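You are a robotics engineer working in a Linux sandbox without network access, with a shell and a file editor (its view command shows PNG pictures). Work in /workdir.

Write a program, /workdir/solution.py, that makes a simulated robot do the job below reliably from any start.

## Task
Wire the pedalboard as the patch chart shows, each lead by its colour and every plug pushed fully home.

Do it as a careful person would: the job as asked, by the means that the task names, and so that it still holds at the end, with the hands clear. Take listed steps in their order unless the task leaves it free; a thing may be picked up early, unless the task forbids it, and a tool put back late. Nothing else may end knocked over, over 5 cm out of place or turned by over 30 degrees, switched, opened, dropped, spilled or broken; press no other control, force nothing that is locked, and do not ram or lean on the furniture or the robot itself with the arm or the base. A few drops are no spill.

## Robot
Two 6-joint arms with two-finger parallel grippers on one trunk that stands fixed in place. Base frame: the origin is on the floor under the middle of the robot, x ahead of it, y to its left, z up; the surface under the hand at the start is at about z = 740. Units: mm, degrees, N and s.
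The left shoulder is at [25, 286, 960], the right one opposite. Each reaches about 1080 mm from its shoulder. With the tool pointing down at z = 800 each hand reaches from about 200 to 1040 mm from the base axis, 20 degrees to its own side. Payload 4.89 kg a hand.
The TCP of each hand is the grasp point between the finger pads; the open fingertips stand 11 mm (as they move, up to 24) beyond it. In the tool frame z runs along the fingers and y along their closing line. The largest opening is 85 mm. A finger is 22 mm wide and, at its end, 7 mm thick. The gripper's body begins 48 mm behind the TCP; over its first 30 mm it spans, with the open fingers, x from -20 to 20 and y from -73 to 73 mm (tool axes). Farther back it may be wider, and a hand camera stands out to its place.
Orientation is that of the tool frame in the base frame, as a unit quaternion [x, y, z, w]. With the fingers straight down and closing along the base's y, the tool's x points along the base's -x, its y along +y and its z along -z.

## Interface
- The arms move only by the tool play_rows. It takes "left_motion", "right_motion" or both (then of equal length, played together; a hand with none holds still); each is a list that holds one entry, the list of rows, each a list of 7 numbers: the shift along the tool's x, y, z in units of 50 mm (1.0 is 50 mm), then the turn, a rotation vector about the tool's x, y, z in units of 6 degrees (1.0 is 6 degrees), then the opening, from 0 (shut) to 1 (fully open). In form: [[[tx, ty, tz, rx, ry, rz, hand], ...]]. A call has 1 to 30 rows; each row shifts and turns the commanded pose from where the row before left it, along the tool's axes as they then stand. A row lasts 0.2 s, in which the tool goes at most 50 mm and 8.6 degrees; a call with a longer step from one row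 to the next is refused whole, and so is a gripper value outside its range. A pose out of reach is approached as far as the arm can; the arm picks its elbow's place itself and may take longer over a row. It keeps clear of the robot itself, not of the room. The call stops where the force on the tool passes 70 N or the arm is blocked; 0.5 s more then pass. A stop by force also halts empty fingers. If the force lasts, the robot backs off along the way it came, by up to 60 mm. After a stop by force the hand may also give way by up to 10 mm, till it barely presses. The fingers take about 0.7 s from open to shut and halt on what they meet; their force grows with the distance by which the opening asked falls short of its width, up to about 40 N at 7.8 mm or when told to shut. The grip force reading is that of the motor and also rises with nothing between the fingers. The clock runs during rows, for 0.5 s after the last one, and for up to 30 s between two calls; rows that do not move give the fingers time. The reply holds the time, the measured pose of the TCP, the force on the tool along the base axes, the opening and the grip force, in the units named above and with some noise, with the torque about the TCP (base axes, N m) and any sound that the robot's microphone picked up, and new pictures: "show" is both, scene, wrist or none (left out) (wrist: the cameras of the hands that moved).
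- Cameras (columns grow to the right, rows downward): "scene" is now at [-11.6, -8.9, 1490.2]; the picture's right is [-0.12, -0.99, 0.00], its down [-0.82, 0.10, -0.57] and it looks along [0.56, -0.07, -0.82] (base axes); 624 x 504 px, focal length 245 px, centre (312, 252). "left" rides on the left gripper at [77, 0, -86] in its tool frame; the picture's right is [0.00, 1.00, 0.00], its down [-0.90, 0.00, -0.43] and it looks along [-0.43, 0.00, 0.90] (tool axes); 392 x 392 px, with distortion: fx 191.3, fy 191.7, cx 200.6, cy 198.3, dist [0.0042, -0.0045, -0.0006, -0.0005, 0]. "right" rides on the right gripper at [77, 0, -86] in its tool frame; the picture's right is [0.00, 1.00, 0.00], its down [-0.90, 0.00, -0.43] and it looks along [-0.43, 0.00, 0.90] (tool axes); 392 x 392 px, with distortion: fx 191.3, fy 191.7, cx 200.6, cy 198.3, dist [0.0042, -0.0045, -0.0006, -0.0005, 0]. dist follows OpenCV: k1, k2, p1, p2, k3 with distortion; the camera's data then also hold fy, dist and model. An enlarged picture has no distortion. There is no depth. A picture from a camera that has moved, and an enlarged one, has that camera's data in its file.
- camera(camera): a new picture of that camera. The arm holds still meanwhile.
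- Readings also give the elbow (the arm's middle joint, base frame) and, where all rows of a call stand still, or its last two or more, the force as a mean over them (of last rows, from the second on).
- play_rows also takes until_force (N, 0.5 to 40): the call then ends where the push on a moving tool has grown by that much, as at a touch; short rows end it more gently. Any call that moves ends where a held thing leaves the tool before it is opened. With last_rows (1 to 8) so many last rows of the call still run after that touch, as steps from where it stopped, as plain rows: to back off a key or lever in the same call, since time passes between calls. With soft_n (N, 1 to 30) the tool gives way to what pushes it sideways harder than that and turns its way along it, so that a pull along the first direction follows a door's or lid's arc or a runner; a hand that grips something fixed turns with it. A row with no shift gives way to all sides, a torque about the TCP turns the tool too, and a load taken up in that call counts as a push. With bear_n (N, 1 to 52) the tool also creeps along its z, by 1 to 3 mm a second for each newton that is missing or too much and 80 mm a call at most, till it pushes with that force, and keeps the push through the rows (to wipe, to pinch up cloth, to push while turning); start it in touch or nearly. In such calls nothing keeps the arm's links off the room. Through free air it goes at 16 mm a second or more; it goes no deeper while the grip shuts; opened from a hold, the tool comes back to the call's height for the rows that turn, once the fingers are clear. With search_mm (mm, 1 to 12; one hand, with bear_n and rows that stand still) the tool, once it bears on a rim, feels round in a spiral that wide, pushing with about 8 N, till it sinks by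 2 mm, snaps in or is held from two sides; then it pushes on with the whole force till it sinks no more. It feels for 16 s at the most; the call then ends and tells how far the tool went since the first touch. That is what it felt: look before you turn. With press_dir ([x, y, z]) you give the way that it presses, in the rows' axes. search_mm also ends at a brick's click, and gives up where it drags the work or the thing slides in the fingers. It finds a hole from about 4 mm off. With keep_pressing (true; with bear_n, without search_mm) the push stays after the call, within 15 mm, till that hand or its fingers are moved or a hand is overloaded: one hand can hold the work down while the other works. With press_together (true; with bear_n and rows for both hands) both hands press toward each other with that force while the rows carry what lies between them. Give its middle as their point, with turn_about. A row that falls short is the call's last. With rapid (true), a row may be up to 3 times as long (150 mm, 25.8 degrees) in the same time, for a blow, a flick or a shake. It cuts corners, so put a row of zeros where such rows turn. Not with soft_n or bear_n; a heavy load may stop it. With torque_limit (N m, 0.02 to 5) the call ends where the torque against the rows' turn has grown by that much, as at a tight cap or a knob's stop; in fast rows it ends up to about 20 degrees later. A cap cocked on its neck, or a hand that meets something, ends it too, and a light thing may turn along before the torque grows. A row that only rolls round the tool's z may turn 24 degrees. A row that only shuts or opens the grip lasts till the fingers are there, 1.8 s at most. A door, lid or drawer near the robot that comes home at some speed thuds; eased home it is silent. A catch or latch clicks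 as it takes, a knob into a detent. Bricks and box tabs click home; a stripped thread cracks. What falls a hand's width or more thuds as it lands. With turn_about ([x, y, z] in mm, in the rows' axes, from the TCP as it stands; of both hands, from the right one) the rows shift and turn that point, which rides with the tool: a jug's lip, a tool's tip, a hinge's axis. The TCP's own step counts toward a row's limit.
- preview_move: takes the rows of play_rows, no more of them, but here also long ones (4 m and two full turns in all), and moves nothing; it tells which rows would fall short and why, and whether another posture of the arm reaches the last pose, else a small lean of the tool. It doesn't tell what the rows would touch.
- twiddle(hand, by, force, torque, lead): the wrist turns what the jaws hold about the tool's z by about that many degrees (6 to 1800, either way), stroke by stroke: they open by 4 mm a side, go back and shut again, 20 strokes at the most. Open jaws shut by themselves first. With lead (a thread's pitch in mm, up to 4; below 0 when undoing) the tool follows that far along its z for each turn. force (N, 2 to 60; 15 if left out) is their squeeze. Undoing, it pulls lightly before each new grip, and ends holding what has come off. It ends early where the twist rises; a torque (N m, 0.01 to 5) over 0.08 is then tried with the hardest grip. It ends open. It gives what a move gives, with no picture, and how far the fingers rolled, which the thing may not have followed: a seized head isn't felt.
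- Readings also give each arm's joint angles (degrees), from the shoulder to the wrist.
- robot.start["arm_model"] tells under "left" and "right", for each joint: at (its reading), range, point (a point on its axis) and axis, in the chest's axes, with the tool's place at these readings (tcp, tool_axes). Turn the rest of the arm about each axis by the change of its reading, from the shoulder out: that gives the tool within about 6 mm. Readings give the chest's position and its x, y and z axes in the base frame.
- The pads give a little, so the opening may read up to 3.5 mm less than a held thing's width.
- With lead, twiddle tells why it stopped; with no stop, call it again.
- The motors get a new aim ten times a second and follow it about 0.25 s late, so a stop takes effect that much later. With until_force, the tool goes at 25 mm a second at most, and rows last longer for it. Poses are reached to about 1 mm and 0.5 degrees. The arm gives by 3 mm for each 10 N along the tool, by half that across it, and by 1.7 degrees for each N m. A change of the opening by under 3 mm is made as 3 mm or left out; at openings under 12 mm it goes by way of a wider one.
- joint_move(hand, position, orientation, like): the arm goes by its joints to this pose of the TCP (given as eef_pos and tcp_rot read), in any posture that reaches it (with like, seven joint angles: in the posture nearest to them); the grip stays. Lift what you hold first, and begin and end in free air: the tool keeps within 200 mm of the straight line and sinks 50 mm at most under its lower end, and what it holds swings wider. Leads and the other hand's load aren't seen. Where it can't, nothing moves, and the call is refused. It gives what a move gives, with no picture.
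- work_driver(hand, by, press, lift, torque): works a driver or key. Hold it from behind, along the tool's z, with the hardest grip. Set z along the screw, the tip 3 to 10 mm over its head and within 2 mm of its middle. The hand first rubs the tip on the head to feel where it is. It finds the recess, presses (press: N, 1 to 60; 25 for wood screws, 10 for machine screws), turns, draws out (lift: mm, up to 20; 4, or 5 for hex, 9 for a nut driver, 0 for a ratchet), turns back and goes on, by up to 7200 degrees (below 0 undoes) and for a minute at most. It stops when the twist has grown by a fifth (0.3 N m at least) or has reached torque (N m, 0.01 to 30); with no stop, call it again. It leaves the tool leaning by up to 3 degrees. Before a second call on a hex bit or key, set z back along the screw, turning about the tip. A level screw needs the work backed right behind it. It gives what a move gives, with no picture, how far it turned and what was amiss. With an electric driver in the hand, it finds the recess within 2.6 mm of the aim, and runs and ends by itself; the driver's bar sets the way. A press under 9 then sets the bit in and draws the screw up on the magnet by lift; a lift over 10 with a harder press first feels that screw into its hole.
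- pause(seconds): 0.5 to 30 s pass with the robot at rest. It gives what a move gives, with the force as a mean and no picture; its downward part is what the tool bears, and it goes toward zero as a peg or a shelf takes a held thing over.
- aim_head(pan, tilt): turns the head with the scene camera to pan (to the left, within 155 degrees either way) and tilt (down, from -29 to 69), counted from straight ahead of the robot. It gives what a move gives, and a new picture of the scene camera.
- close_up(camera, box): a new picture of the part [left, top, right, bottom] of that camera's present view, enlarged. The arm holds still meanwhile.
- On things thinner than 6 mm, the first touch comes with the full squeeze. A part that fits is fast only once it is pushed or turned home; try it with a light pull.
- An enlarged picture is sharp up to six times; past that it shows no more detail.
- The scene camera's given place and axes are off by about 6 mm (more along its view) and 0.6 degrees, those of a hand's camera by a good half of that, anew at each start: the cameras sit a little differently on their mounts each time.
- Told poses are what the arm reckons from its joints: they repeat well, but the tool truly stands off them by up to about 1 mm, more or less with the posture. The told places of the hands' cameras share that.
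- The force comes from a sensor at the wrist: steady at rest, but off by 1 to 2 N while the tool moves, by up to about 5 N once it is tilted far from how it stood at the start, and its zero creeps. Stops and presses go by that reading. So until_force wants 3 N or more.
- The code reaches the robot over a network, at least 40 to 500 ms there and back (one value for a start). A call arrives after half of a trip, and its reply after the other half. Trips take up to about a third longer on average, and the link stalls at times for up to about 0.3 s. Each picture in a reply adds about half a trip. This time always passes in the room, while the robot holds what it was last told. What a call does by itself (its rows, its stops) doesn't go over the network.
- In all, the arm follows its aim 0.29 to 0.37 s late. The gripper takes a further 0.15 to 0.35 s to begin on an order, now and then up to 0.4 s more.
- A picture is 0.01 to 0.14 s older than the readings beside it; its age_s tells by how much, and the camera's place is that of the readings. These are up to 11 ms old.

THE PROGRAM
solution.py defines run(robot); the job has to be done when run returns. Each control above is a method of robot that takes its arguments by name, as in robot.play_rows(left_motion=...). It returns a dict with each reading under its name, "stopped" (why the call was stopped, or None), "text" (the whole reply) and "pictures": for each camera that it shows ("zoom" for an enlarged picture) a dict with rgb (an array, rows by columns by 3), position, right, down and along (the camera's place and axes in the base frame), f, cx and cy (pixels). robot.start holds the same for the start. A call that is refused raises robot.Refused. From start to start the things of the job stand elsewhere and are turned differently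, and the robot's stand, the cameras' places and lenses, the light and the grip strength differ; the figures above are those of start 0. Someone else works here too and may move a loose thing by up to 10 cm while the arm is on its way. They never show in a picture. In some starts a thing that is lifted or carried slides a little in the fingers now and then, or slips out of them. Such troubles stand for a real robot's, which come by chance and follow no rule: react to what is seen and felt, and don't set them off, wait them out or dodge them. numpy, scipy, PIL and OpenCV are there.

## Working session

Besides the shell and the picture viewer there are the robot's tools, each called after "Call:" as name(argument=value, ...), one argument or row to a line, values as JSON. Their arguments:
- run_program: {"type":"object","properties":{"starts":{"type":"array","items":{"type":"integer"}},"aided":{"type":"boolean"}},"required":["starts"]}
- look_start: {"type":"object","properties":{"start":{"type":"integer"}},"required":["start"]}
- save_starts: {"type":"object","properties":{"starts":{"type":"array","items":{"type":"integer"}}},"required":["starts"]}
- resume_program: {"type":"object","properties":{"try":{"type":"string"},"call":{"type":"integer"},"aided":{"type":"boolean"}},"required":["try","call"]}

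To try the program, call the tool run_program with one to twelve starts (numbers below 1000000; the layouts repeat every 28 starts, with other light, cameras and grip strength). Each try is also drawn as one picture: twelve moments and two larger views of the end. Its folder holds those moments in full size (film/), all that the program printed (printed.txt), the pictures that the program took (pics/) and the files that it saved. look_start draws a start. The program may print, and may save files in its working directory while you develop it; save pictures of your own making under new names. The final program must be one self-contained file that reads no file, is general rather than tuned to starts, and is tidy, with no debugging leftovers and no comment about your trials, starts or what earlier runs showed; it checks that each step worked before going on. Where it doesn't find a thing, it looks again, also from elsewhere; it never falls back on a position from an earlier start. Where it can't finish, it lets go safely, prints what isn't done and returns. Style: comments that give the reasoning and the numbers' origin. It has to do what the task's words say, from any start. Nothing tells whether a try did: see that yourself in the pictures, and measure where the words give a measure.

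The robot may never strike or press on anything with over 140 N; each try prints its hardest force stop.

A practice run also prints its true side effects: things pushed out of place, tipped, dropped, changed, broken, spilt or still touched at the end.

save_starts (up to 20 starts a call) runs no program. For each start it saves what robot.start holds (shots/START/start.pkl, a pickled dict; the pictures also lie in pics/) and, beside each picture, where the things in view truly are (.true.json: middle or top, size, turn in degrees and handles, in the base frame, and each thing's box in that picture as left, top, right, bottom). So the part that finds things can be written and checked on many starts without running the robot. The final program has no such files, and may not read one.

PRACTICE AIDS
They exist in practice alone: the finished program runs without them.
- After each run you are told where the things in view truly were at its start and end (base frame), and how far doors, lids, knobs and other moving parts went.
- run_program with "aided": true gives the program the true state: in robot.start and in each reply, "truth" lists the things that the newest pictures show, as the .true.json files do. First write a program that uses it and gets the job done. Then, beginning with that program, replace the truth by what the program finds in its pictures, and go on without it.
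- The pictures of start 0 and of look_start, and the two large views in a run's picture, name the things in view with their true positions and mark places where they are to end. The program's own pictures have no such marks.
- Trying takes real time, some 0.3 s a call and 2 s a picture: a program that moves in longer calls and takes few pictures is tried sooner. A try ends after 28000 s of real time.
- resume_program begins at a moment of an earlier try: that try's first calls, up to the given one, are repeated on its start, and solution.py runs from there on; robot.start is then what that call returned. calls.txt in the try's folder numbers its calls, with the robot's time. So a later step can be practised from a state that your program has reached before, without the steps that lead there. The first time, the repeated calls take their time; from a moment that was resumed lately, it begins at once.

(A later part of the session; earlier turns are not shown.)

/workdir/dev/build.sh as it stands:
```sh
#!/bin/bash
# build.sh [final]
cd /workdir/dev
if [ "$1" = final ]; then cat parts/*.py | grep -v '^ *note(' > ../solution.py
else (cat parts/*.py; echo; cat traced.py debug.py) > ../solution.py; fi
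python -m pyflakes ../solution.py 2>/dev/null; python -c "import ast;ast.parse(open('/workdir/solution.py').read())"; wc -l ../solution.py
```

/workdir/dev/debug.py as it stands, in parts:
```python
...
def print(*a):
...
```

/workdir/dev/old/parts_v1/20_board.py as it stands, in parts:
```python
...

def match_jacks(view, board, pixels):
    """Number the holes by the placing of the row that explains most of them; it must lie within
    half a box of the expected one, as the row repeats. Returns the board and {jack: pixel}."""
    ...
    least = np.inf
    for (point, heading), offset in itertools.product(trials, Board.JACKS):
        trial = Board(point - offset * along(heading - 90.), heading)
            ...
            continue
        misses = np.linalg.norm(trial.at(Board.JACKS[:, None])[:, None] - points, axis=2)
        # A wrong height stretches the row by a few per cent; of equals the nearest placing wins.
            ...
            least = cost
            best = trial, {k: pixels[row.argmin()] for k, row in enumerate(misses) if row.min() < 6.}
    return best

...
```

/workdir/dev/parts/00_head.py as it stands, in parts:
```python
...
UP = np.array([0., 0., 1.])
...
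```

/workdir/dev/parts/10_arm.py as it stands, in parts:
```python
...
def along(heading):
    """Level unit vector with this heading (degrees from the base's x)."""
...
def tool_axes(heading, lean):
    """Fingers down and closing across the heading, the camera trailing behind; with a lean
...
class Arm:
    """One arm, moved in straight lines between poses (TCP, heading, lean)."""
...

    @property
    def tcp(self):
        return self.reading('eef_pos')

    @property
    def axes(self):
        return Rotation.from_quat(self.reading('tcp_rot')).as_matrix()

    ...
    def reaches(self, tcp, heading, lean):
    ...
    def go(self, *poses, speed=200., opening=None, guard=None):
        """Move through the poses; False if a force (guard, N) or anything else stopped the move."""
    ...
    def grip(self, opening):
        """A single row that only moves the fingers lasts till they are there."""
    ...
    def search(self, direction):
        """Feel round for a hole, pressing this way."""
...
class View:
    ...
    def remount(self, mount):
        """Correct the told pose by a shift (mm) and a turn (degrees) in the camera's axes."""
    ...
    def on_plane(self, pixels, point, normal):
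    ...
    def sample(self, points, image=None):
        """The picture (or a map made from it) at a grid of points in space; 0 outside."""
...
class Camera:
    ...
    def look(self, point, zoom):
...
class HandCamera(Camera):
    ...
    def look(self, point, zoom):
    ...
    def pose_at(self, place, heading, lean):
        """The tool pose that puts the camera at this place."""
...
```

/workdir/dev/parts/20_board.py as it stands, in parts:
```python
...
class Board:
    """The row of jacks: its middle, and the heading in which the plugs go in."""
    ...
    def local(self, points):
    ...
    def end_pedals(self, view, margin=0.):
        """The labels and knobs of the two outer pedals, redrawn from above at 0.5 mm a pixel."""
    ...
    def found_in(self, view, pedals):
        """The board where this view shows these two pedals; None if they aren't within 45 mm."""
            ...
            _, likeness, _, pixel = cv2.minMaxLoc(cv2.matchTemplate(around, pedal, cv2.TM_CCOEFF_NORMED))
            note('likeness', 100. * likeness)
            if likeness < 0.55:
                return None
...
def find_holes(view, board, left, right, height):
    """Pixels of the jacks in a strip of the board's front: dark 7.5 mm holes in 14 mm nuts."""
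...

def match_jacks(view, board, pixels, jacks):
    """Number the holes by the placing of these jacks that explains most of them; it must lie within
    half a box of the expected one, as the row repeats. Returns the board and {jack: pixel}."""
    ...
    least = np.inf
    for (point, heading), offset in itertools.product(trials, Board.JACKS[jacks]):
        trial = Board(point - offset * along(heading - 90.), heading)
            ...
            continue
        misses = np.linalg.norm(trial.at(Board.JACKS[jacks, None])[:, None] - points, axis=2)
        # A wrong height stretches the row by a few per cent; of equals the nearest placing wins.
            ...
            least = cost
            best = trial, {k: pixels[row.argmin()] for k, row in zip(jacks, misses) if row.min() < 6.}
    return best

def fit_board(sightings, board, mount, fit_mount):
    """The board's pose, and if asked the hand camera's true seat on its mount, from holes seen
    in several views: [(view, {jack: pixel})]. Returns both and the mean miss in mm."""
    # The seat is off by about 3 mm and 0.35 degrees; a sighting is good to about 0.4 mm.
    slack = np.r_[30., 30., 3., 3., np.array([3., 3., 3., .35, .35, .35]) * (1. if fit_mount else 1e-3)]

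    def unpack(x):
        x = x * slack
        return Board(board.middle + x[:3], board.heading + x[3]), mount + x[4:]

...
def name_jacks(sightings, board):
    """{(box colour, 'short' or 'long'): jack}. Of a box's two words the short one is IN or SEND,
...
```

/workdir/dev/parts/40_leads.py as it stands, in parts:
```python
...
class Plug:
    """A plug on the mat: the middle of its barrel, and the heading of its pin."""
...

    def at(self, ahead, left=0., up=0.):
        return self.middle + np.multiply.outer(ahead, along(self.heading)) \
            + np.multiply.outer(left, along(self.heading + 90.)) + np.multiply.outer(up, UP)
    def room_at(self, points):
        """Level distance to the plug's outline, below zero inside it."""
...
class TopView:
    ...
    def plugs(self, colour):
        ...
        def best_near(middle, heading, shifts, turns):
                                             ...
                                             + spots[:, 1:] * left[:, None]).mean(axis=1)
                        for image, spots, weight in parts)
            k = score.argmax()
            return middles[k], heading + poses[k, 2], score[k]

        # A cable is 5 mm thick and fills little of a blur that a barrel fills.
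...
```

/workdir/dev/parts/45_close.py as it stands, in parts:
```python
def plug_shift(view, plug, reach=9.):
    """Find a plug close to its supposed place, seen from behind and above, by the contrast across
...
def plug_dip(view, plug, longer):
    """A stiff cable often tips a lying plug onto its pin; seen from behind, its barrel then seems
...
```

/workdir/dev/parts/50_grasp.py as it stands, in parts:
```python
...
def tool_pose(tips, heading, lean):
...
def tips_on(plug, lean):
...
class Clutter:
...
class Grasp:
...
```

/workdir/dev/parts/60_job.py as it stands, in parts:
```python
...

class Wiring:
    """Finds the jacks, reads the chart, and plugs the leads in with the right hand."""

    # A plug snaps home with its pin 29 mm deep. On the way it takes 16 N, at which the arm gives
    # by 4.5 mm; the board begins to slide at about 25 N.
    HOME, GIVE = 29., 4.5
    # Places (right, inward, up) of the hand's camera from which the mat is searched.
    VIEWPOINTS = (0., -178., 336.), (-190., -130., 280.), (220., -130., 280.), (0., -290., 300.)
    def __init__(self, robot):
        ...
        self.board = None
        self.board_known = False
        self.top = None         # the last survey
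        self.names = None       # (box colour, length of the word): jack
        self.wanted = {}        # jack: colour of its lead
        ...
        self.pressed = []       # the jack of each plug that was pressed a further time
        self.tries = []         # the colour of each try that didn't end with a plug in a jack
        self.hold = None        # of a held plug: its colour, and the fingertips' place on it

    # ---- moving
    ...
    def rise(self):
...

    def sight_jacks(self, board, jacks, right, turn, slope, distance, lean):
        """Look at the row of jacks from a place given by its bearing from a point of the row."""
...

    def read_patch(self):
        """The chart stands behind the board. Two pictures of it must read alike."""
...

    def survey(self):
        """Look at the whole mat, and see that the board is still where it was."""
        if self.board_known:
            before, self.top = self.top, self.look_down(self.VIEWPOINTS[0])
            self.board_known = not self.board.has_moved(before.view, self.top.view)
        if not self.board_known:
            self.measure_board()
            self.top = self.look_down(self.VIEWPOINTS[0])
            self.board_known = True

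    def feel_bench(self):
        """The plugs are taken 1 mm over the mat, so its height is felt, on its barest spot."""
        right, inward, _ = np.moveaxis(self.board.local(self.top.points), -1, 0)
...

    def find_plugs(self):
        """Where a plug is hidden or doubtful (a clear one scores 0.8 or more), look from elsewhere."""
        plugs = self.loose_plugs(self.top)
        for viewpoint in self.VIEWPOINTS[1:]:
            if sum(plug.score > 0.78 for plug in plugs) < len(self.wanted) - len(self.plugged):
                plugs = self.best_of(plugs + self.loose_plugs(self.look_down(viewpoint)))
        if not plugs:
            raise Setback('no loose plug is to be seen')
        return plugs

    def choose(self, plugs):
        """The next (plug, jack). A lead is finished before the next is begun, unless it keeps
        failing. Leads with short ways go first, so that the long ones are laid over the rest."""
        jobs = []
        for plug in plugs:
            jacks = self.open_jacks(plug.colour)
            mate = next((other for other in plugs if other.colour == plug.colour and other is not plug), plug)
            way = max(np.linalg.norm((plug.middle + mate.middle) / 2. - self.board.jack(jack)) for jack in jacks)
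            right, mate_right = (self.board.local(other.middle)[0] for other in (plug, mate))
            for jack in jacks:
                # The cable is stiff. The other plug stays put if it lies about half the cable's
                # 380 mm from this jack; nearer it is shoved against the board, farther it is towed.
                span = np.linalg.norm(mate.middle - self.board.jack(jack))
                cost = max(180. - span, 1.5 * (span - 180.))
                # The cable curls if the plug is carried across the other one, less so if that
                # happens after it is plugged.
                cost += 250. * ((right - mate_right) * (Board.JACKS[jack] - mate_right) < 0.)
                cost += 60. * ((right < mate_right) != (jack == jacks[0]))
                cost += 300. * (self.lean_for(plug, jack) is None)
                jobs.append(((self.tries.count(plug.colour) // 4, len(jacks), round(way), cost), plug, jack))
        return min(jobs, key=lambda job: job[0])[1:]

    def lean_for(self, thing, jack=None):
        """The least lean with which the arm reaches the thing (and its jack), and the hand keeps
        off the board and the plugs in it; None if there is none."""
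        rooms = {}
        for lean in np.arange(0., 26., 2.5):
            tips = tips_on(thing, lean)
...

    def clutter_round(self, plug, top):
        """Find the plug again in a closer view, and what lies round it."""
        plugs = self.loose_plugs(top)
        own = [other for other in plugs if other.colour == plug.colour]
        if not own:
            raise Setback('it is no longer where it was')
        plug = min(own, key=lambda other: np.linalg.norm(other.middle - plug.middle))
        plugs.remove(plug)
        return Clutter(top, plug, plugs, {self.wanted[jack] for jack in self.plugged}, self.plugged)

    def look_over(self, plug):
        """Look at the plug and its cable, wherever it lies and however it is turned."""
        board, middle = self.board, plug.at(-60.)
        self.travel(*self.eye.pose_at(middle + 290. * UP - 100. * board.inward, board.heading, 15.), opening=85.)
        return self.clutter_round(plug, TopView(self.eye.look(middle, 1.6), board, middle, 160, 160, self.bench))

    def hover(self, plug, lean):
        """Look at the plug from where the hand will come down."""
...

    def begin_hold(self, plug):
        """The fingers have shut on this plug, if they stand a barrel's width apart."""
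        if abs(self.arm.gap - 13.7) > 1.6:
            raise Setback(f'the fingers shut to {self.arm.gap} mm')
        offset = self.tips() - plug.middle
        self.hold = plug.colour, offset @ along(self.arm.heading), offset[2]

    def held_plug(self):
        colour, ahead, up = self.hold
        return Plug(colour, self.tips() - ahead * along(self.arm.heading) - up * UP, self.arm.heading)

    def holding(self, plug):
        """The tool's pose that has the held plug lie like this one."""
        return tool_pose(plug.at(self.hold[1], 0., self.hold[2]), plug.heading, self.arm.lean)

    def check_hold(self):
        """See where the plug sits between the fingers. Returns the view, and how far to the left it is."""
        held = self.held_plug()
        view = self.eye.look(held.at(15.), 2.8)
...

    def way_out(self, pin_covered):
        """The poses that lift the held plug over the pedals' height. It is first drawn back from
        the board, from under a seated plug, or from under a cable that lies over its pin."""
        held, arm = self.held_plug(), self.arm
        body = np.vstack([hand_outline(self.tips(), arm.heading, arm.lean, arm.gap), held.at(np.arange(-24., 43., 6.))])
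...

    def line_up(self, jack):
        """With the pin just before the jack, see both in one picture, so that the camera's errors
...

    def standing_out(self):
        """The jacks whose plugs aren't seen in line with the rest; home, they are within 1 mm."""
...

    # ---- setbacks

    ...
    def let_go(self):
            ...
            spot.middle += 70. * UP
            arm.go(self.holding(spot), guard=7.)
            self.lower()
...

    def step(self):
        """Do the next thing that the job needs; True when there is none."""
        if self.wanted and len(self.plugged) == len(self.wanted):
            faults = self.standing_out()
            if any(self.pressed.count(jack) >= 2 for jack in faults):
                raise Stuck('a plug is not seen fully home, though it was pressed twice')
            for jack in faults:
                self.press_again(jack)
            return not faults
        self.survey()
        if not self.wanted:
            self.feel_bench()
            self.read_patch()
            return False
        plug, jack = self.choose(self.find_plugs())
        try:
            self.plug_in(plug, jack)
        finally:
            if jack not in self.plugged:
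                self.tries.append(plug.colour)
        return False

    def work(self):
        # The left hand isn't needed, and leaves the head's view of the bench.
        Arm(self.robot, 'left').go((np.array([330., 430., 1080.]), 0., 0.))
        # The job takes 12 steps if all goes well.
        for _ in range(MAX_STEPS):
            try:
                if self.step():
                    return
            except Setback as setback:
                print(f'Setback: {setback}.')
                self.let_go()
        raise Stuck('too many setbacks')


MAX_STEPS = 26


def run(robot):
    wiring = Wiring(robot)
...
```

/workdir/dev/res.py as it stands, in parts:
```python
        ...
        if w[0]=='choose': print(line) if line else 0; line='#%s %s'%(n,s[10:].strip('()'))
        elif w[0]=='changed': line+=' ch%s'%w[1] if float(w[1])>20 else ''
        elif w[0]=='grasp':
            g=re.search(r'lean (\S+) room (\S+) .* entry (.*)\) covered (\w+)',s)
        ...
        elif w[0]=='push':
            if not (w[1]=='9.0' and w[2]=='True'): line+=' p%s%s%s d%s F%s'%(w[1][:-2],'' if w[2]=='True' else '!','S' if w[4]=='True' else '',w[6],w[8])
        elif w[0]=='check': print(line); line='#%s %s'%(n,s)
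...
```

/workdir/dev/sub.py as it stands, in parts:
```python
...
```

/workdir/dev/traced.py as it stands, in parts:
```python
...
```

```bash
cd /workdir/dev && python - <<'EOF'
from sub import sub
sub('20_board','likeness < 0.55','likeness < 0.65')
sub('20_board',"            note('likeness', 100. * likeness)\n","")
sub('40_leads','''                        for image, spots, weight in parts)
''','''                        for image, spots, weight in parts)
            # The leads are laid out with their pins toward the board; that decides where both ends are hidden.
            score += 0.05 * (ahead @ self.board.inward - 1.)
''')
J='60_job'
sub(J,'''class Wiring:
''','''class Hold:
    """How a plug sits in the fingers: its middle (from the TCP, in the tool's axes), and the
    tool's lean at which it lies level."""

    def __init__(self, arm, plug):
        self.arm, self.colour, self.lean = arm, plug.colour, arm.lean
        # Shutting centres it.
        self.offset = arm.axes.T @ (plug.middle - arm.tcp) * [1., 0., 1.]

    @property
    def plug(self):
        return Plug(self.colour, self.arm.tcp + self.arm.axes @ self.offset, self.arm.heading)

    def correct(self, ahead, left=0., up=0.):
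        self.offset = self.arm.axes.T @ (self.plug.at(ahead, left, up) - self.arm.tcp)

    def pose_for(self, plug):
        """The tool's pose that has the held plug lie like this one."""
        return plug.middle - tool_axes(plug.heading, self.lean) @ self.offset, plug.heading, self.lean


class Wiring:
''')
sub(J,'''    # A plug snaps home with its pin 29 mm deep. On the way it takes 16 N, at which the arm gives
    # by 4.5 mm; the board begins to slide at about 25 N.
    HOME, GIVE = 29., 4.5
''','''    # A plug snaps home with its pin 29 mm deep. From 15 mm on it takes up to 15 N, at which the arm
    # gives by 4.5 mm. The board slides at 16 N on its outer jacks, at 25 N and more on the inner.
    HOME, GIVE = 29., 4.5
    # The job takes 12 steps if all goes well.
    STEPS = 30
''')
sub(J,'''        self.board_known = False
        self.top = None         # the last survey
''','''        self.pedals = None      # pictures by which the board is found again
        self.top = None         # the last survey
''')
sub(J,'''        self.tries = []         # the colour of each try that didn't end with a plug in a jack
        self.hold = None        # of a held plug: its colour, and the fingertips' place on it
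''','''        self.tried = []         # each plug, as it lay, whose try didn't end in a jack
        self.hold = None
''')
s=open('parts/60_job.py').read()
def between(a,b,new):
    global s
    i=s.index(a); j=s.index(b,i); s=s[:i]+new+s[j:]
between('    def sight_jacks','    def read_patch','''    def sight_jacks(self, right, turn, slope, distance, lean):
        """Look at the row of jacks from a place given by its bearing from a point of the row."""
        target, heading = self.board.at(right), self.board.heading + turn
        back = np.sin(np.radians(slope)) * UP - np.cos(np.radians(slope)) * along(heading)
        self.travel(*self.eye.pose_at(target + distance * back, heading, lean))
        view = self.eye.look(target, 1.9)
        self.board, holes = match_jacks(view, self.board, find_holes(view, self.board, -290., 290., 45.))
        return view, holes

    def measure_board(self):
        """Find the jacks and read their names. Seen from well different sides, the same holes also
        tell how the hand's camera truly sits on its mount."""
        for higher in (0., 8., -6.):
            self.board = self.find_board_roughly()
            self.travel(self.board.at(0., -180., 260.), self.board.heading, 0., opening=85.)
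            sightings = [self.sight_jacks(right, 0., 45. + higher, 290., 20.) for right in (-110., 110.)]
            # Taken between sightings that must agree, this picture shows the board as it is measured.
            overview = self.look_down(self.VIEWPOINTS[0]).view
            self.arm.grip(85.)
            sightings += [self.sight_jacks(60. * side, 35. * side, 55. + higher, 230., 10.) for side in (1., -1.)]
            sightings.append(self.sight_jacks(0., 0., 30. + higher, 260., 40.))
            if sum(len(holes) > 2 for _, holes in sightings) < 4:
                continue
            board, mount, miss = fit_board(sightings, self.board)
            self.names = name_jacks(sightings, board) if miss < 0.6 else None
            if self.names:
                overview.remount(mount)
                self.board, self.eye.mount, self.pedals = board, mount, board.end_pedals(overview)
                return
        raise Stuck('the jacks were not all found and named')

''')
between('    def survey','    def feel_bench','''    def survey(self):
        """Look at the whole mat, and follow the board: it creeps with each push, and may be moved."""
        for _ in range(5):
            self.top = self.look_down(self.VIEWPOINTS[0])
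            before, found = self.board, self.board.found_in(self.top.view, self.pedals)
            self.board = found or self.find_board_roughly()
            note('moved', before.local(self.board.middle)[:2], self.board.heading - before.heading, found is None)
            if found and max(np.linalg.norm(found.jack(end) - before.jack(end)) for end in (0, -1)) < 6.:
                return
        raise Stuck('the pedalboard was not found again')

''')
between('    def find_plugs','    def lean_for','''    def find_plugs(self):
        """Where a plug is hidden or doubtful, look from elsewhere."""
        plugs = self.loose_plugs(self.top)
        for viewpoint in self.VIEWPOINTS[1:]:
            if sum(plug.clear for plug in plugs) < len(self.wanted) - len(self.plugged):
                plugs = self.best_of(plugs + self.loose_plugs(self.look_down(viewpoint)))
        if not plugs:
            raise Setback('no loose plug is to be seen')
        return plugs

    def tries(self, plug, within=np.inf):
        """How often this lead was tried in vain, or a plug of it that lay within so far of this one."""
        return sum(other.colour == plug.colour and np.linalg.norm(other.middle - plug.middle) < within for other in self.tried)

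    def choose(self, plugs):
        """The next (plug, jack). A lead is finished before the next is begun, unless it keeps
        failing. Leads with short ways go first, so that the long ones are laid over the rest."""
        jobs = []
        for plug in plugs:
            jacks = self.open_jacks(plug.colour)
            mate = next((other for other in plugs if other.colour == plug.colour and other is not plug), plug)
            way = max(np.linalg.norm((plug.middle + mate.middle) / 2. - self.board.jack(jack)) for jack in jacks)
            right, mate_right = (self.board.local(other.middle)[0] for other in (plug, mate))
            for jack in jacks:
                # The cable is stiff. The other plug stays put if it lies a good half of the cable's
                # 380 mm from this jack; nearer it is shoved against the board, farther it is towed.
                span = np.linalg.norm(mate.middle - self.board.jack(jack))
                cost = max(200. - span, 0., 1.5 * (span - 260.))
                # The cable curls if the plug is carried across the other one, less so if that
                # happens after it is plugged.
                cost += 250. * ((right - mate_right) * (Board.JACKS[jack] - mate_right) < 0.)
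                cost += 60. * ((right < mate_right) != (jack == jacks[0]))
                cost += 300. * (self.lean_for(plug, jack) is None) + 150. * (not plug.clear) + 200. * self.tries(plug, 12.)
                jobs.append(((self.tries(plug) // 4, len(jacks), round(way), cost), plug, jack))
        return min(jobs, key=lambda job: job[0])[1:]

''')
between('    def clutter_round','    def look_over','''    def clutter_round(self, plug, top):
        """Find the plug again in a closer view, and what lies round it. If cables hide it from
        here, a clear earlier sighting stands."""
        plugs = self.loose_plugs(top)
        seen = min((other for other in plugs if other.colour == plug.colour),
                   key=lambda other: np.linalg.norm(other.middle - plug.middle), default=None)
        gone = top.sample(top.mat, plug.at(np.arange(-10., 11., 2.))).mean() > 0.5
        better = seen and np.linalg.norm(seen.middle - plug.middle) < 20. and seen.score > min(plug.score, 0.9)
        note('closer', plug, seen, 'gone', gone)
        if gone or better or not plug.clear:
            plug = seen
        if plug is None:
            raise Setback('it is no longer where it was')
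        plugs = [other for other in plugs if other.colour != plug.colour or other.room_at(plug.middle) > 4.]
        return Clutter(top, plug, plugs, {self.wanted[jack] for jack in self.plugged}, self.plugged)

''')
between('    def begin_hold','    def way_out','''    def begin_hold(self, plug):
        """The fingers have shut on this plug, if they stand a barrel's width apart."""
        if abs(self.arm.gap - 13.7) > 1.6:
            raise Setback(f'the fingers shut to {self.arm.gap} mm')
        self.hold = Hold(self.arm, plug)

    def see_hold(self):
        """A view of the held plug, and how it shows there (see plug_shift)."""
        view = self.eye.look(self.hold.plug.at(15.), 2.8)
        shift = plug_shift(view, self.hold.plug)
        note('in hand', shift)
        if shift is None:
            raise Setback('no plug is seen between the fingers')
        return view, shift

''')
between('    def line_up','    def standing_out','''    def holes_at(self, jack, view):
        """Where the view shows a hole near this jack, the nearest first."""
        near = Board(self.socket(jack), self.board.heading)
        holes = [view.on_plane(pixel, near.middle, UP) for pixel in find_holes(view, near, -14., 14., 12.)]
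        return sorted(holes, key=lambda hole: np.linalg.norm(hole - near.middle))

    def line_up(self, jack):
        """Level the held plug and bring its pin just before the jack. Both are seen in one
        picture, so that the camera's errors cancel. Returns the jack's mouth."""
        hold = self.hold
        for _ in range(3):
            self.feel(hold.pose_for(self.seated(jack, self.HOME + 12.)), guard=12., what='before the jack')
            view, (ahead, left, longer) = self.see_hold()
            dip, lift, seeming = plug_dip(view, hold.plug, longer)
            note('dip', dip)
            hold.correct(ahead - seeming, left, lift)
            # The jack takes a pin that is off by 3 degrees. Tipped forward by over 6, the fingers
            # would meet the pedal; tipped back by over 38, the camera comes near the cables.
            wanted = self.arm.lean + dip
            hold.lean = np.clip(wanted, -6., 38.)
            if abs(wanted - hold.lean) > 3.:
                raise Setback('the plug sits too aslant in the fingers')
            if abs(hold.lean - self.arm.lean) < 2.5:
                break
        holes = self.holes_at(jack, view)
        # Either the board has been moved, or, if it happens again, a cable hides the jack.
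        if not holes and not self.tries(hold.plug):
            raise Setback('the jack is not to be seen')
        mouth = holes[0] if holes else self.socket(jack)
        note('jack', jack, 'seen', *self.board.local(mouth)[:2] - [Board.JACKS[jack], 0.])
        self.arm.go(hold.pose_for(Plug(hold.colour, mouth - (Plug.TIP + 4.) * self.board.inward, self.board.heading)), speed=30.)
        return mouth

    def depth(self, mouth):
        """How deep the held plug's pin is in the jack."""
        return (self.hold.plug.at(Plug.TIP) - mouth) @ self.board.inward

    def push(self, mouth, depth, guard, speed=8.):
        """Push the pin straight in, toward this depth or till the force stops it, and ease off."""
        arm, inward = self.arm, self.board.inward
        reached = arm.shift((depth - self.depth(mouth)) * inward, speed=speed, guard=guard)
        note('push', depth, reached, 'snapped', arm.snapped, 'depth', self.depth(mouth), 'force', -arm.force @ inward)
        if reached:
            arm.shift((arm.tcp - arm.aim) @ inward * inward, speed=20.)

    def enter(self, jack):
        """Bring the pin into the jack as far as it goes freely. Returns the jack's mouth."""
        for _ in range(2):
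            mouth = self.line_up(jack)
            self.arm.snapped = False
            self.push(mouth, 13., guard=8., speed=6.)
            if self.depth(mouth) < 5.:
                self.arm.search(self.board.inward)
                note('search', self.depth(mouth), self.arm.reply['stopped'])
            if self.depth(mouth) > 9.5:
                return mouth
            # It stands on the rim or jams aslant, and pushing on would only shove the board.
            self.arm.shift(-(self.depth(mouth) + 10.) * self.board.inward, guard=25.)
        raise Setback('the pin did not go into the jack')

    def push_home(self, jack, mouth):
        """Push till the plug snaps in: as far as it should take, and then farther and harder."""
        for beyond, guard in ((self.GIVE, 24.), (2. * self.GIVE, 30.)):
            if not self.arm.snapped:
                self.push(mouth, self.HOME + beyond, guard)
        if not self.arm.snapped and (self.depth(mouth) < 15. or self.arm.gap < 10.):
            raise Setback('it did not go in')
        self.plugged.add(jack)
        self.tried = [plug for plug in self.tried if plug.colour != self.wanted[jack]]
        self.release()

    def release(self):
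        self.hold = None
        self.arm.grip(25.)
        self.rise()

    def plug_in(self, plug, jack):
        tries = self.tries(plug, 12.)
        clutter = self.look_closely(plug, jack)
        plug = clutter.plug
        lean = self.lean_for(plug, jack)
        grasp = None if lean is None else Grasp(clutter, plug, lean)
        note('grasp', grasp, 'covered', clutter.pin_covered)
        # A finger may part two plugs that lie close; if not, the plug is moved to a better place.
        if grasp is None or grasp.room < (0. if tries else -2.) or tries % 3 == 2:
            self.drag_out(plug)
            return
        self.take(grasp)
        self.begin_hold(plug)
        _, (ahead, _, _) = self.see_hold()
        self.hold.correct(ahead)
        over = self.seated(jack, self.HOME + 25.)
        over.middle += 43. * UP
        # The cable may drag others along, which takes up to 10 N; after a snag it may take more.
        self.feel(*self.way_out(clutter.pin_covered), self.hold.pose_for(over),
                  guard=11. + 2. * min(self.tries(plug), 2), what='with the plug in hand')
        self.push_home(jack, self.enter(jack))
        if not self.arm.snapped:
            self.survey()
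            self.press_again(jack)

    def press_again(self, jack):
        """Take a plug that should stand in its jack afresh, well behind its shoulder, and push it home."""
        self.pressed.append(jack)
        plug = self.seated(jack, 12.)
        lean = next((lean for lean in np.arange(5., 31., 5.) if self.arm.reaches(
            *tool_pose(tips_on(plug, lean) + 20. * self.board.inward + 50. * UP, plug.heading, lean))), 30.)
        self.travel(*tool_pose(tips_on(plug, lean) + 70. * UP, plug.heading, lean), opening=24.)
        view = self.eye.look(plug.middle, 3.)
        shift = plug_shift(view, plug, 18.)
        note('press', jack, shift)
        # From here on the jack counts as open, till a plug has been pushed home in it.
        if shift is None and self.holes_at(jack, view):
            self.plugged.remove(jack)
            raise Setback('a plug has come out of its jack')
        ahead, left, _ = (10., 0., 0.) if shift is None else shift
        plug.middle = plug.at(ahead, left)
        self.feel(tool_pose(tips_on(plug, lean) - 3. * self.board.inward, plug.heading, lean), guard=5., what='over the jack')
        self.arm.grip(0.)
        if self.arm.gap < 8.:
            self.plugged.remove(jack)
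        self.begin_hold(plug)
        self.plugged.remove(jack)
        self.arm.snapped = False
        # A plug that hangs by the tip of its pin droops, and is lined up anew.
        self.push_home(jack, self.socket(jack) if self.depth(self.socket(jack)) > 10. else self.enter(jack))

'''.replace("        # From here on the jack counts as open, till a plug has been pushed home in it.\n",""))
between('    def step(self)','def run(robot)','''    def step(self):
        """Do the next thing that the job needs; True when there is none."""
        self.survey()
        if not self.wanted:
            self.feel_bench()
            self.read_patch()
        elif len(self.plugged) < len(self.wanted):
            plug, jack = self.choose(self.find_plugs())
            try:
                self.plug_in(plug, jack)
            finally:
                if jack not in self.plugged:
                    self.tried.append(plug)
        else:
            faults = self.standing_out()
            if not faults:
                return True
            jack = min(faults, key=self.pressed.count)
            if self.pressed.count(jack) >= 3:
                raise Stuck(f'a {self.wanted[jack]} plug is not seen fully home, though it was pressed again')
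            self.press_again(jack)
        return False

    def work(self):
        # The left hand isn't needed, and leaves the head's view of the bench.
        Arm(self.robot, 'left').go((np.array([330., 430., 1080.]), 0., 0.))
        for _ in range(self.STEPS):
            try:
                if not self.names:
                    self.measure_board()
                if self.step():
                    return
            except Setback as setback:
                print(f'Setback: {setback}.')
                self.let_go()
        raise Stuck('too many setbacks')


''')
s=s.replace('held, arm = self.held_plug(), self.arm','held, arm = self.hold.plug, self.arm').replace('self.held_plug()','self.hold.plug').replace('self.holding(spot)','self.hold.pose_for(spot)')
open('parts/60_job.py','w').write(s)
sub('40_leads','''    def at(self, ahead, left=0., up=0.):
        return self.middle + np.multiply''','''    @property
    def clear(self):
        """A plug in plain view scores about 1, a crossing of cables up to 0.7."""
        return self.score > 0.76

    def at(self, ahead, left=0., up=0.):
        return self.middle + np.multiply''')
B='20_board'
sub(B,'def match_jacks(view, board, pixels, jacks):','def match_jacks(view, board, pixels):')
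sub(B,'the placing of these jacks that','the placing of the row that')
sub(B,'itertools.product(trials, Board.JACKS[jacks])','itertools.product(trials, Board.JACKS)')
sub(B,'trial.at(Board.JACKS[jacks, None])','trial.at(Board.JACKS[:, None])')
sub(B,'for k, row in zip(jacks, misses)','for k, row in enumerate(misses)')
sub(B,'''def fit_board(sightings, board, mount, fit_mount):
    """The board's pose, and if asked the hand camera's true seat on its mount, from holes seen
    in several views''','''def fit_board(sightings, board):
    """The board's pose, and the hand camera's true seat on its mount, from holes seen in
    several views''')
sub(B,"np.r_[30., 30., 3., 3., np.array([3., 3., 3., .35, .35, .35]) * (1. if fit_mount else 1e-3)]","np.array([30., 30., 3., 3., 3., 3., 3., .35, .35, .35])")
sub(B,'mount + x[4:]','x[4:]')
EOF
python - <<'EOF'
import re
s=open('/workdir/dev/res.py').read()
s=s.replace("""        elif w[0]=='changed': line+=' ch%s'%w[1] if float(w[1])>20 else ''
""","""        elif w[0]=='moved':
            v=[float(x) for x in re.findall(r'-?[0-9]+\\.[0-9]*',s)]
            line+=' mv%s%s'%(v,' ROUGH' if w[-1]=='True' else '') if max(map(abs,v[:2]))>2 or abs(v[2])>.6 or w[-1]=='True' else ''
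        elif w[0]=='closer':
            sc=re.findall(r'/([0-9.]+) ',s)
            line+=' <%s>'%s if len(sc)<2 or float(sc[1])<.9 or w[-1]=='True' else ''
        elif w[0]=='dip': line+=' dip'+w[1] if abs(float(w[1]))>2 else ''
""")
s=s.replace("if not (w[1]=='9.0' and w[2]=='True')","if not (w[1]=='13.0' and w[2]=='True')")
open('/workdir/dev/res.py','w').write(s)
EOF
./build.sh; grep -n "held_plug\|holding\|check_hold\|self.tries\.\|board_known" parts/*.py
```

```text
1456 ../solution.py
```

```bash
cd /workdir/dev && python - <<'EOF'
from sub import sub
J='60_job'
sub(J,'''        if self.arm.gap < 8.:
            self.plugged.remove(jack)
        self.begin_hold(plug)
        self.plugged.remove(jack)
''','''        # Whether the fingers have the plug or find none, the jack counts as open till a push has worked.
        if self.arm.gap < 15.3:
            self.plugged.remove(jack)
        self.begin_hold(plug)
''')
s=open('parts/60_job.py').read()
def between(a,b,new):
    global s
    i=s.index(a); j=s.index(b,i); s=s[:i]+new+s[j:]
between('    def standing_out','    # ---- setbacks','''    def plugs_in_row(self):
        """{jack: how far its plug stands out}, for the jacks in which a plug of the right colour is seen."""
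        self.travel(*self.eye.pose_at(self.board.at(0., -130., 280.), self.board.heading, 0.), opening=85.)
        outs = {}
        for box, right in enumerate(Board.BOXES):
            view = self.eye.look(self.board.at(right, -25.), 4.)
            for jack in (2 * box, 2 * box + 1):
                shift = plug_shift(view, self.seated(jack, 10.), 16.)
                if shift is not None:
                    outs[jack] = 10. - shift[0]
        return outs

    def standing_out(self):
        """The jacks whose plugs aren't seen in line with the rest; home, they are within 0.5 mm."""
        outs = self.plugs_in_row()
        if 2 * len(outs) <= len(self.wanted):
            raise Setback('the plugs could not be checked')
        slope = np.median([(outs[a] - outs[b]) / (Board.JACKS[a] - Board.JACKS[b]) for a, b in itertools.combinations(outs, 2)])
        outs = {jack: out - slope * Board.JACKS[jack] for jack, out in outs.items()}
        line = np.median(list(outs.values()))
        note('check', line, [outs.get(jack, 99.) - line for jack in sorted(self.wanted)])
        return [jack for jack in sorted(self.wanted) if outs.get(jack, np.inf) - line > 1.2]

''')
open('parts/60_job.py','w').write(s)
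sub(J,'''        if not plugs:
            raise Setback('no loose plug is to be seen')
''','''        if not plugs:
            # One that slipped from the fingers may hang in its jack; the last check sees to that.
            self.plugged.update(self.plugs_in_row())
            raise Setback('no loose plug is to be seen')
''')
EOF
./build.sh
```

```text
1463 ../solution.py
```

Call:
run_program(
  starts=[1,12,22,8,2,7,10,18],
  aided=true,
)

```text
start 1: the program ran to its end; ended at 495 s after 231 calls; force stops 0; side effects: none; picture: runs/014_start1/film.png
truly, at the start (base frame, mm): red patch lead middle [531.0, -112.0, 743.0]; red patch plug middle [594.0, -8.0, 747.0], turned -42.0 degrees; red patch plug middle [630.0, -40.0, 747.0], turned -42.0 degrees; yellow patch lead middle [671.0, -198.0, 743.0]; yellow patch plug middle [756.0, -110.0, 747.0], turned -56.0 degrees; yellow patch plug middle [783.0, -150.0, 747.0], turned -56.0 degrees; blue patch lead middle [482.0, -31.0, 743.0]; blue patch plug middle [552.0, 68.0, 747.0], turned -47.0 degrees; blue patch plug middle [585.0, 33.0, 747.0], turned -47.0 degrees; white patch lead middle [771.0, -290.0, 743.0]; white patch plug middle [868.0, -218.0, 747.0], turned -65.0 degrees; white patch plug middle [889.0, -261.0, 747.0], turned -65.0 degrees; orange patch lead middle [621.0, -136.0, 743.0]; orange patch plug middle [688.0, -34.0, 747.0], turned -45.0 degrees; orange patch plug middle [722.0, -68.0, 747.0], turned -45.0 degrees; pedalboard middle [819.0, 36.0, 780.0], turned -46.0 degrees
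truly, at the end (base frame, mm): red patch lead middle [675.0, -77.0, 764.0]; red patch plug middle [686.0, 66.0, 784.0], turned -46.0 degrees; red patch plug middle [818.0, -71.0, 784.0], turned -46.0 degrees; yellow patch lead middle [779.0, -198.0, 763.0]; yellow patch plug middle [844.0, -98.0, 784.0], turned -46.0 degrees; yellow patch plug middle [884.0, -139.0, 784.0], turned -46.0 degrees; blue patch lead middle [753.0, -135.0, 778.0]; blue patch plug middle [910.0, -166.0, 784.0], turned -47.0 degrees; blue patch plug middle [752.0, -2.0, 784.0], turned -46.0 degrees; white patch lead middle [636.0, -21.0, 779.0]; white patch plug middle [778.0, -30.0, 784.0], turned -46.0 degrees; white patch plug middle [620.0, 134.0, 784.0], turned -46.0 degrees; orange patch lead middle [637.0, -26.0, 781.0]; orange patch plug middle [646.0, 107.0, 784.0], turned -46.0 degrees; orange patch plug middle [712.0, 38.0, 784.0], turned -46.0 degrees; pedalboard middle [819.0, 36.0, 780.0], turned -46.0 degrees
All leads are plugged as the chart shows, and seen fully home.

start 12: the program ran to its end; ended at 564 s after 258 calls; force stops 0; side effects: none; picture: runs/014_start12/film.png
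truly, at the start (base frame, mm): red patch lead middle [550.0, 10.0, 743.0]; red patch plug middle [635.0, 96.0, 747.0], turned -56.0 degrees; red patch plug middle [662.0, 56.0, 747.0], turned -56.0 degrees; yellow patch lead middle [719.0, -190.0, 745.0]; yellow patch plug middle [741.0, -71.0, 747.0], turned -21.0 degrees; yellow patch plug middle [783.0, -87.0, 747.0], turned -25.0 degrees; blue patch lead middle [532.0, 158.0, 743.0]; blue patch plug middle [577.0, 271.0, 747.0], turned -33.0 degrees; blue patch plug middle [617.0, 244.0, 747.0], turned -33.0 degrees; white patch lead middle [763.0, -204.0, 748.0]; white patch plug middle [876.0, -165.0, 747.0], turned 113.0 degrees; white patch plug middle [875.0, -224.0, 748.0], turned 73.0 degrees; orange patch lead middle [617.0, -73.0, 743.0]; orange patch plug middle [688.0, 25.0, 747.0], turned -47.0 degrees; orange patch plug middle [721.0, -10.0, 747.0], turned -47.0 degrees; pedalboard middle [850.0, 86.0, 780.0], turned -47.0 degrees
truly, at the end (base frame, mm): red patch lead middle [704.0, -22.0, 763.0]; red patch plug middle [719.0, 120.0, 784.0], turned -47.0 degrees; red patch plug middle [848.0, -20.0, 784.0], turned -47.0 degrees; yellow patch lead middle [799.0, -60.0, 781.0]; yellow patch plug middle [873.0, -48.0, 784.0], turned -48.0 degrees; yellow patch plug middle [912.0, -90.0, 784.0], turned -48.0 degrees; blue patch lead middle [838.0, -89.0, 791.0]; blue patch plug middle [783.0, 50.0, 784.0], turned -47.0 degrees; blue patch plug middle [938.0, -118.0, 784.0], turned 133.0 degrees; white patch lead middle [705.0, 48.0, 776.0]; white patch plug middle [809.0, 22.0, 784.0], turned 133.0 degrees; white patch plug middle [654.0, 189.0, 784.0], turned 133.0 degrees; orange patch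 lead middle [630.0, 47.0, 760.0]; orange patch plug middle [680.0, 161.0, 784.0], turned -47.0 degrees; orange patch plug middle [745.0, 92.0, 784.0], turned -47.0 degrees; pedalboard middle [851.0, 87.0, 780.0], turned -47.0 degrees
All leads are plugged as the chart shows, and seen fully home.

start 22: the program ran to its end; ended at 597 s after 303 calls; force stops 0; side effects: none; picture: runs/014_start22/film.png
truly, at the start (base frame, mm): red patch lead middle [594.0, -167.0, 747.0]; red patch plug middle [636.0, -56.0, 747.0], turned 164.0 degrees; red patch plug middle [675.0, -85.0, 748.0], turned 129.0 degrees; yellow patch lead middle [733.0, -350.0, 749.0]; yellow patch plug middle [772.0, -239.0, 747.0], turned 164.0 degrees; yellow patch plug middle [795.0, -252.0, 748.0], turned 140.0 degrees; blue patch lead middle [499.0, -123.0, 743.0]; blue patch plug middle [517.0, -3.0, 747.0], turned -20.0 degrees; blue patch plug middle [551.0, -16.0, 747.0], turned -15.0 degrees; white patch lead middle [722.0, -329.0, 746.0]; white patch plug middle [827.0, -287.0, 749.0], turned 121.0 degrees; white patch plug middle [841.0, -311.0, 747.0], turned 95.0 degrees; orange patch lead middle [608.0, -222.0, 743.0]; orange patch plug middle [677.0, -123.0, 747.0], turned -47.0 degrees; orange patch plug middle [710.0, -158.0, 747.0], turned -47.0 degrees; pedalboard middle [822.0, -30.0, 780.0], turned -47.0 degrees
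truly, at the end (base frame, mm): red patch lead middle [666.0, -178.0, 773.0]; red patch plug middle [657.0, -52.0, 784.0], turned 141.0 degrees; red patch plug middle [805.0, -171.0, 784.0], turned 141.0 degrees; yellow patch lead middle [762.0, -231.0, 782.0]; yellow patch plug middle [834.0, -195.0, 784.0], turned 141.0 degrees; yellow patch plug middle [878.0, -231.0, 784.0], turned 140.0 degrees; blue patch lead middle [777.0, -233.0, 783.0]; blue patch plug middle [731.0, -111.0, 784.0], turned -39.0 degrees; blue patch plug middle [908.0, -255.0, 784.0], turned -62.0 degrees; white patch lead middle [655.0, -140.0, 784.0]; white patch plug middle [761.0, -135.0, 784.0], turned 141.0 degrees; white patch plug middle [584.0, 8.0, 784.0], turned 142.0 degrees; orange patch lead middle [582.0, -138.0, 762.0]; orange patch plug middle [613.0, -16.0, 784.0], turned -39.0 degrees; orange patch plug middle [687.0, -75.0, 784.0], turned -39.0 degrees; pedalboard middle [793.0, -65.0, 780.0], turned -39.0 degrees
Setback: no plug is seen between the fingers.
All leads are plugged as the chart shows, and seen fully home.

start 8: the program ran to its end; ended at 509 s after 242 calls; force stops 0; side effects: none; picture: runs/014_start8/film.png
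truly, at the start (base frame, mm): red patch lead middle [633.0, 77.0, 743.0]; red patch plug middle [701.0, 177.0, 747.0], turned -46.0 degrees; red patch plug middle [735.0, 143.0, 747.0], turned -46.0 degrees; yellow patch lead middle [729.0, -83.0, 743.0]; yellow patch plug middle [812.0, 6.0, 747.0], turned -54.0 degrees; yellow patch plug middle [840.0, -33.0, 747.0], turned -54.0 degrees; blue patch lead middle [510.0, 136.0, 743.0]; blue patch plug middle [591.0, 227.0, 747.0], turned -53.0 degrees; blue patch plug middle [620.0, 188.0, 747.0], turned -53.0 degrees; white patch lead middle [851.0, -185.0, 743.0]; white patch plug middle [899.0, -74.0, 747.0], turned -35.0 degrees; white patch plug middle [938.0, -101.0, 747.0], turned -35.0 degrees; orange patch lead middle [684.0, -21.0, 743.0]; orange patch plug middle [748.0, 82.0, 747.0], turned -43.0 degrees; orange patch plug middle [783.0, 49.0, 747.0], turned -43.0 degrees; pedalboard middle [864.0, 213.0, 780.0], turned -46.0 degrees
truly, at the end (base frame, mm): red patch lead middle [709.0, 128.0, 765.0]; red patch plug middle [734.0, 247.0, 784.0], turned -47.0 degrees; red patch plug middle [864.0, 109.0, 784.0], turned -47.0 degrees; yellow patch lead middle [824.0, -18.0, 763.0]; yellow patch plug middle [890.0, 81.0, 784.0], turned -47.0 degrees; yellow patch plug middle [930.0, 40.0, 784.0], turned -47.0 degrees; blue patch lead middle [817.0, 36.0, 771.0]; blue patch plug middle [956.0, 13.0, 784.0], turned -47.0 degrees; blue patch plug middle [799.0, 178.0, 784.0], turned -46.0 degrees; white patch lead middle [683.0, 172.0, 778.0]; white patch plug middle [825.0, 151.0, 784.0], turned -47.0 degrees; white patch plug middle [669.0, 316.0, 784.0], turned -46.0 degrees; orange patch lead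 middle [666.0, 161.0, 763.0]; orange patch plug middle [694.0, 288.0, 784.0], turned -46.0 degrees; orange patch plug middle [760.0, 220.0, 784.0], turned -46.0 degrees; pedalboard middle [867.0, 216.0, 780.0], turned -47.0 degrees
All leads are plugged as the chart shows, and seen fully home.

start 2: the program ran to its end; ended at 571 s after 235 calls; force stops 0; side effects: none; picture: runs/014_start2/film.png
truly, at the start (base frame, mm): red patch lead middle [580.0, -97.0, 743.0]; red patch plug middle [639.0, 9.0, 747.0], turned -40.0 degrees; red patch plug middle [676.0, -22.0, 747.0], turned -40.0 degrees; yellow patch lead middle [737.0, -188.0, 743.0]; yellow patch plug middle [786.0, -77.0, 747.0], turned -36.0 degrees; yellow patch plug middle [825.0, -105.0, 747.0], turned -36.0 degrees; blue patch lead middle [527.0, 37.0, 743.0]; blue patch plug middle [613.0, 123.0, 747.0], turned -56.0 degrees; blue patch plug middle [640.0, 83.0, 747.0], turned -56.0 degrees; white patch lead middle [725.0, -231.0, 745.0]; white patch plug middle [833.0, -175.0, 747.0], turned -74.0 degrees; white patch plug middle [846.0, -222.0, 747.0], turned -73.0 degrees; orange patch lead middle [675.0, -103.0, 743.0]; orange patch plug middle [742.0, -1.0, 747.0], turned -45.0 degrees; orange patch plug middle [776.0, -35.0, 747.0], turned -45.0 degrees; patch chart middle [975.0, 240.0, 963.0], turned -45.0 degrees
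truly, at the end (base frame, mm): red patch lead middle [727.0, -61.0, 762.0]; red patch plug middle [735.0, 81.0, 784.0], turned -45.0 degrees; red patch plug middle [870.0, -53.0, 784.0], turned -45.0 degrees; yellow patch lead middle [816.0, -114.0, 785.0]; yellow patch plug middle [896.0, -80.0, 784.0], turned -45.0 degrees; yellow patch plug middle [937.0, -120.0, 784.0], turned -46.0 degrees; blue patch lead middle [814.0, -125.0, 782.0]; blue patch plug middle [964.0, -147.0, 784.0], turned -45.0 degrees; blue patch plug middle [802.0, 14.0, 784.0], turned -45.0 degrees; white patch lead middle [704.0, 7.0, 782.0]; white patch plug middle [829.0, -13.0, 784.0], turned 135.0 degrees; white patch plug middle [668.0, 148.0, 784.0], turned 135.0 degrees; orange patch lead middle [651.0, 3.0, 763.0]; orange patch plug middle [695.0, 121.0, 784.0], turned -45.0 degrees; orange patch plug middle [762.0, 54.0, 784.0], turned -45.0 degrees; pedalboard middle [869.0, 54.0, 780.0], turned -45.0 degrees
All leads are plugged as the chart shows, and seen fully home.

start 7: the program ran to its end; ended at 544 s after 273 calls; force stops 0; side effects: none; picture: runs/014_start7/film.png
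truly, at the start (base frame, mm): red patch lead middle [587.0, -84.0, 744.0]; red patch plug middle [631.0, 27.0, 747.0], turned -32.0 degrees; red patch plug middle [661.0, 13.0, 747.0], turned -30.0 degrees; yellow patch lead middle [727.0, -170.0, 743.0]; yellow patch plug middle [815.0, -86.0, 747.0], turned -58.0 degrees; yellow patch plug middle [841.0, -127.0, 747.0], turned -58.0 degrees; blue patch lead middle [454.0, 47.0, 743.0]; blue patch plug middle [555.0, 115.0, 747.0], turned -68.0 degrees; blue patch plug middle [574.0, 70.0, 747.0], turned -68.0 degrees; white patch lead middle [780.0, -255.0, 743.0]; white patch plug middle [880.0, -185.0, 747.0], turned -66.0 degrees; white patch plug middle [899.0, -229.0, 747.0], turned -66.0 degrees; orange patch lead middle [631.0, -112.0, 744.0]; orange patch plug middle [721.0, -30.0, 747.0], turned -56.0 degrees; orange patch plug middle [745.0, -71.0, 747.0], turned -59.0 degrees; patch chart middle [996.0, 218.0, 963.0], turned -45.0 degrees
truly, at the end (base frame, mm): red patch lead middle [747.0, -42.0, 780.0]; red patch plug middle [733.0, 94.0, 784.0], turned 137.0 degrees; red patch plug middle [869.0, -38.0, 784.0], turned 136.0 degrees; yellow patch lead middle [836.0, -169.0, 763.0]; yellow patch plug middle [896.0, -65.0, 784.0], turned -44.0 degrees; yellow patch plug middle [937.0, -105.0, 784.0], turned -44.0 degrees; blue patch lead middle [809.0, -113.0, 776.0]; blue patch plug middle [964.0, -131.0, 784.0], turned -44.0 degrees; blue patch plug middle [801.0, 28.0, 784.0], turned -44.0 degrees; white patch lead middle [687.0, 19.0, 780.0]; white patch plug middle [828.0, 1.0, 784.0], turned -45.0 degrees; white patch plug middle [665.0, 160.0, 784.0], turned -44.0 degrees; orange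 patch lead middle [647.0, 17.0, 762.0]; orange patch plug middle [692.0, 134.0, 784.0], turned -44.0 degrees; orange patch plug middle [760.0, 67.0, 784.0], turned -44.0 degrees; pedalboard middle [867.0, 68.0, 780.0], turned -44.0 degrees
All leads are plugged as the chart shows, and seen fully home.

start 10: the program ran to its end; ended at 576 s after 274 calls; force stops 0; side effects: none; picture: runs/014_start10/film.png
truly, at the start (base frame, mm): red patch lead middle [610.0, 16.0, 743.0]; red patch plug middle [686.0, 112.0, 747.0], turned -50.0 degrees; red patch plug middle [717.0, 75.0, 747.0], turned -50.0 degrees; yellow patch lead middle [865.0, -197.0, 748.0]; yellow patch plug middle [826.0, -85.0, 747.0], turned 10.0 degrees; yellow patch plug middle [860.0, -75.0, 747.0], turned 9.0 degrees; blue patch lead middle [512.0, 42.0, 743.0]; blue patch plug middle [590.0, 135.0, 747.0], turned -52.0 degrees; blue patch plug middle [620.0, 97.0, 747.0], turned -52.0 degrees; white patch lead middle [806.0, -151.0, 743.0]; white patch plug middle [932.0, -131.0, 747.0], turned -89.0 degrees; white patch plug middle [916.0, -180.0, 747.0], turned -86.0 degrees; orange patch lead middle [709.0, -69.0, 743.0]; orange patch plug middle [778.0, 31.0, 747.0], turned -46.0 degrees; orange patch plug middle [811.0, -3.0, 747.0], turned -46.0 degrees; pedalboard middle [859.0, 145.0, 780.0], turned -47.0 degrees
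truly, at the end (base frame, mm): red patch lead middle [719.0, 36.0, 764.0]; red patch plug middle [730.0, 178.0, 784.0], turned -46.0 degrees; red patch plug middle [862.0, 41.0, 784.0], turned -47.0 degrees; yellow patch lead middle [820.0, -83.0, 763.0]; yellow patch plug middle [888.0, 14.0, 784.0], turned -46.0 degrees; yellow patch plug middle [927.0, -28.0, 784.0], turned -47.0 degrees; blue patch lead middle [796.0, -24.0, 777.0]; blue patch plug middle [953.0, -55.0, 784.0], turned -47.0 degrees; blue patch plug middle [796.0, 110.0, 784.0], turned -47.0 degrees; white patch lead middle [681.0, 92.0, 778.0]; white patch plug middle [822.0, 82.0, 784.0], turned -46.0 degrees; white patch plug middle [665.0, 247.0, 784.0], turned -46.0 degrees; orange patch lead middle [682.0, 86.0, 778.0]; orange patch plug middle [691.0, 220.0, 784.0], turned -46.0 degrees; orange patch plug middle [757.0, 151.0, 784.0], turned -46.0 degrees; pedalboard middle [863.0, 148.0, 780.0], turned -46.0 degrees
Setback: stopped beside the plug.
Setback: the pin did not go into the jack.
All leads are plugged as the chart shows, and seen fully home.

start 18: the program ran to its end; ended at 837 s after 413 calls; force stops 0; side effects: none; picture: runs/014_start18/film.png
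truly, at the start (base frame, mm): red patch lead middle [571.0, 27.0, 743.0]; red patch plug middle [635.0, 131.0, 747.0], turned -43.0 degrees; red patch plug middle [670.0, 99.0, 747.0], turned -43.0 degrees; yellow patch lead middle [716.0, -86.0, 744.0]; yellow patch plug middle [806.0, -4.0, 747.0], turned -60.0 degrees; yellow patch plug middle [830.0, -47.0, 747.0], turned -61.0 degrees; blue patch lead middle [480.0, 133.0, 743.0]; blue patch plug middle [565.0, 219.0, 747.0], turned -56.0 degrees; blue patch plug middle [592.0, 180.0, 747.0], turned -56.0 degrees; white patch lead middle [897.0, -234.0, 743.0]; white patch plug middle [923.0, -115.0, 747.0], turned -24.0 degrees; white patch plug middle [966.0, -134.0, 747.0], turned -24.0 degrees; orange patch lead middle [653.0, -76.0, 744.0]; orange patch plug middle [701.0, 37.0, 747.0], turned -34.0 degrees; orange patch plug middle [740.0, 6.0, 747.0], turned -33.0 degrees
truly, at the end (base frame, mm): red patch lead middle [716.0, 18.0, 770.0]; red patch plug middle [715.0, 151.0, 784.0], turned -38.0 degrees; red patch plug middle [864.0, 34.0, 784.0], turned -37.0 degrees; yellow patch lead middle [818.0, -39.0, 769.0]; yellow patch plug middle [894.0, 10.0, 784.0], turned -38.0 degrees; yellow patch plug middle [939.0, -25.0, 784.0], turned -39.0 degrees; blue patch lead middle [817.0, -48.0, 784.0]; blue patch plug middle [968.0, -49.0, 784.0], turned -38.0 degrees; blue patch plug middle [790.0, 92.0, 784.0], turned -38.0 degrees; white patch lead middle [696.0, 56.0, 777.0]; white patch plug middle [819.0, 69.0, 784.0], turned -38.0 degrees; white patch plug middle [640.0, 209.0, 784.0], turned -38.0 degrees; orange patch lead middle [707.0, 55.0, 774.0]; orange patch plug middle [670.0, 185.0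, 784.0], turned -38.0 degrees; orange patch plug middle [745.0, 127.0, 784.0], turned -38.0 degrees; pedalboard middle [851.0, 140.0, 780.0], turned -38.0 degrees
Setback: stopped beside the plug.
Setback: the pin did not go into the jack.
Setback: stopped with the plug in hand.
Setback: stopped with the plug in hand.
Setback: stopped with the plug in hand.
Setback: stopped beside the plug.
Setback: the fingers shut to 3.5 mm.
Setback: stopped with the plug in hand.
Setback: stopped beside the plug.
All leads are plugged as the chart shows, and seen fully home.
```

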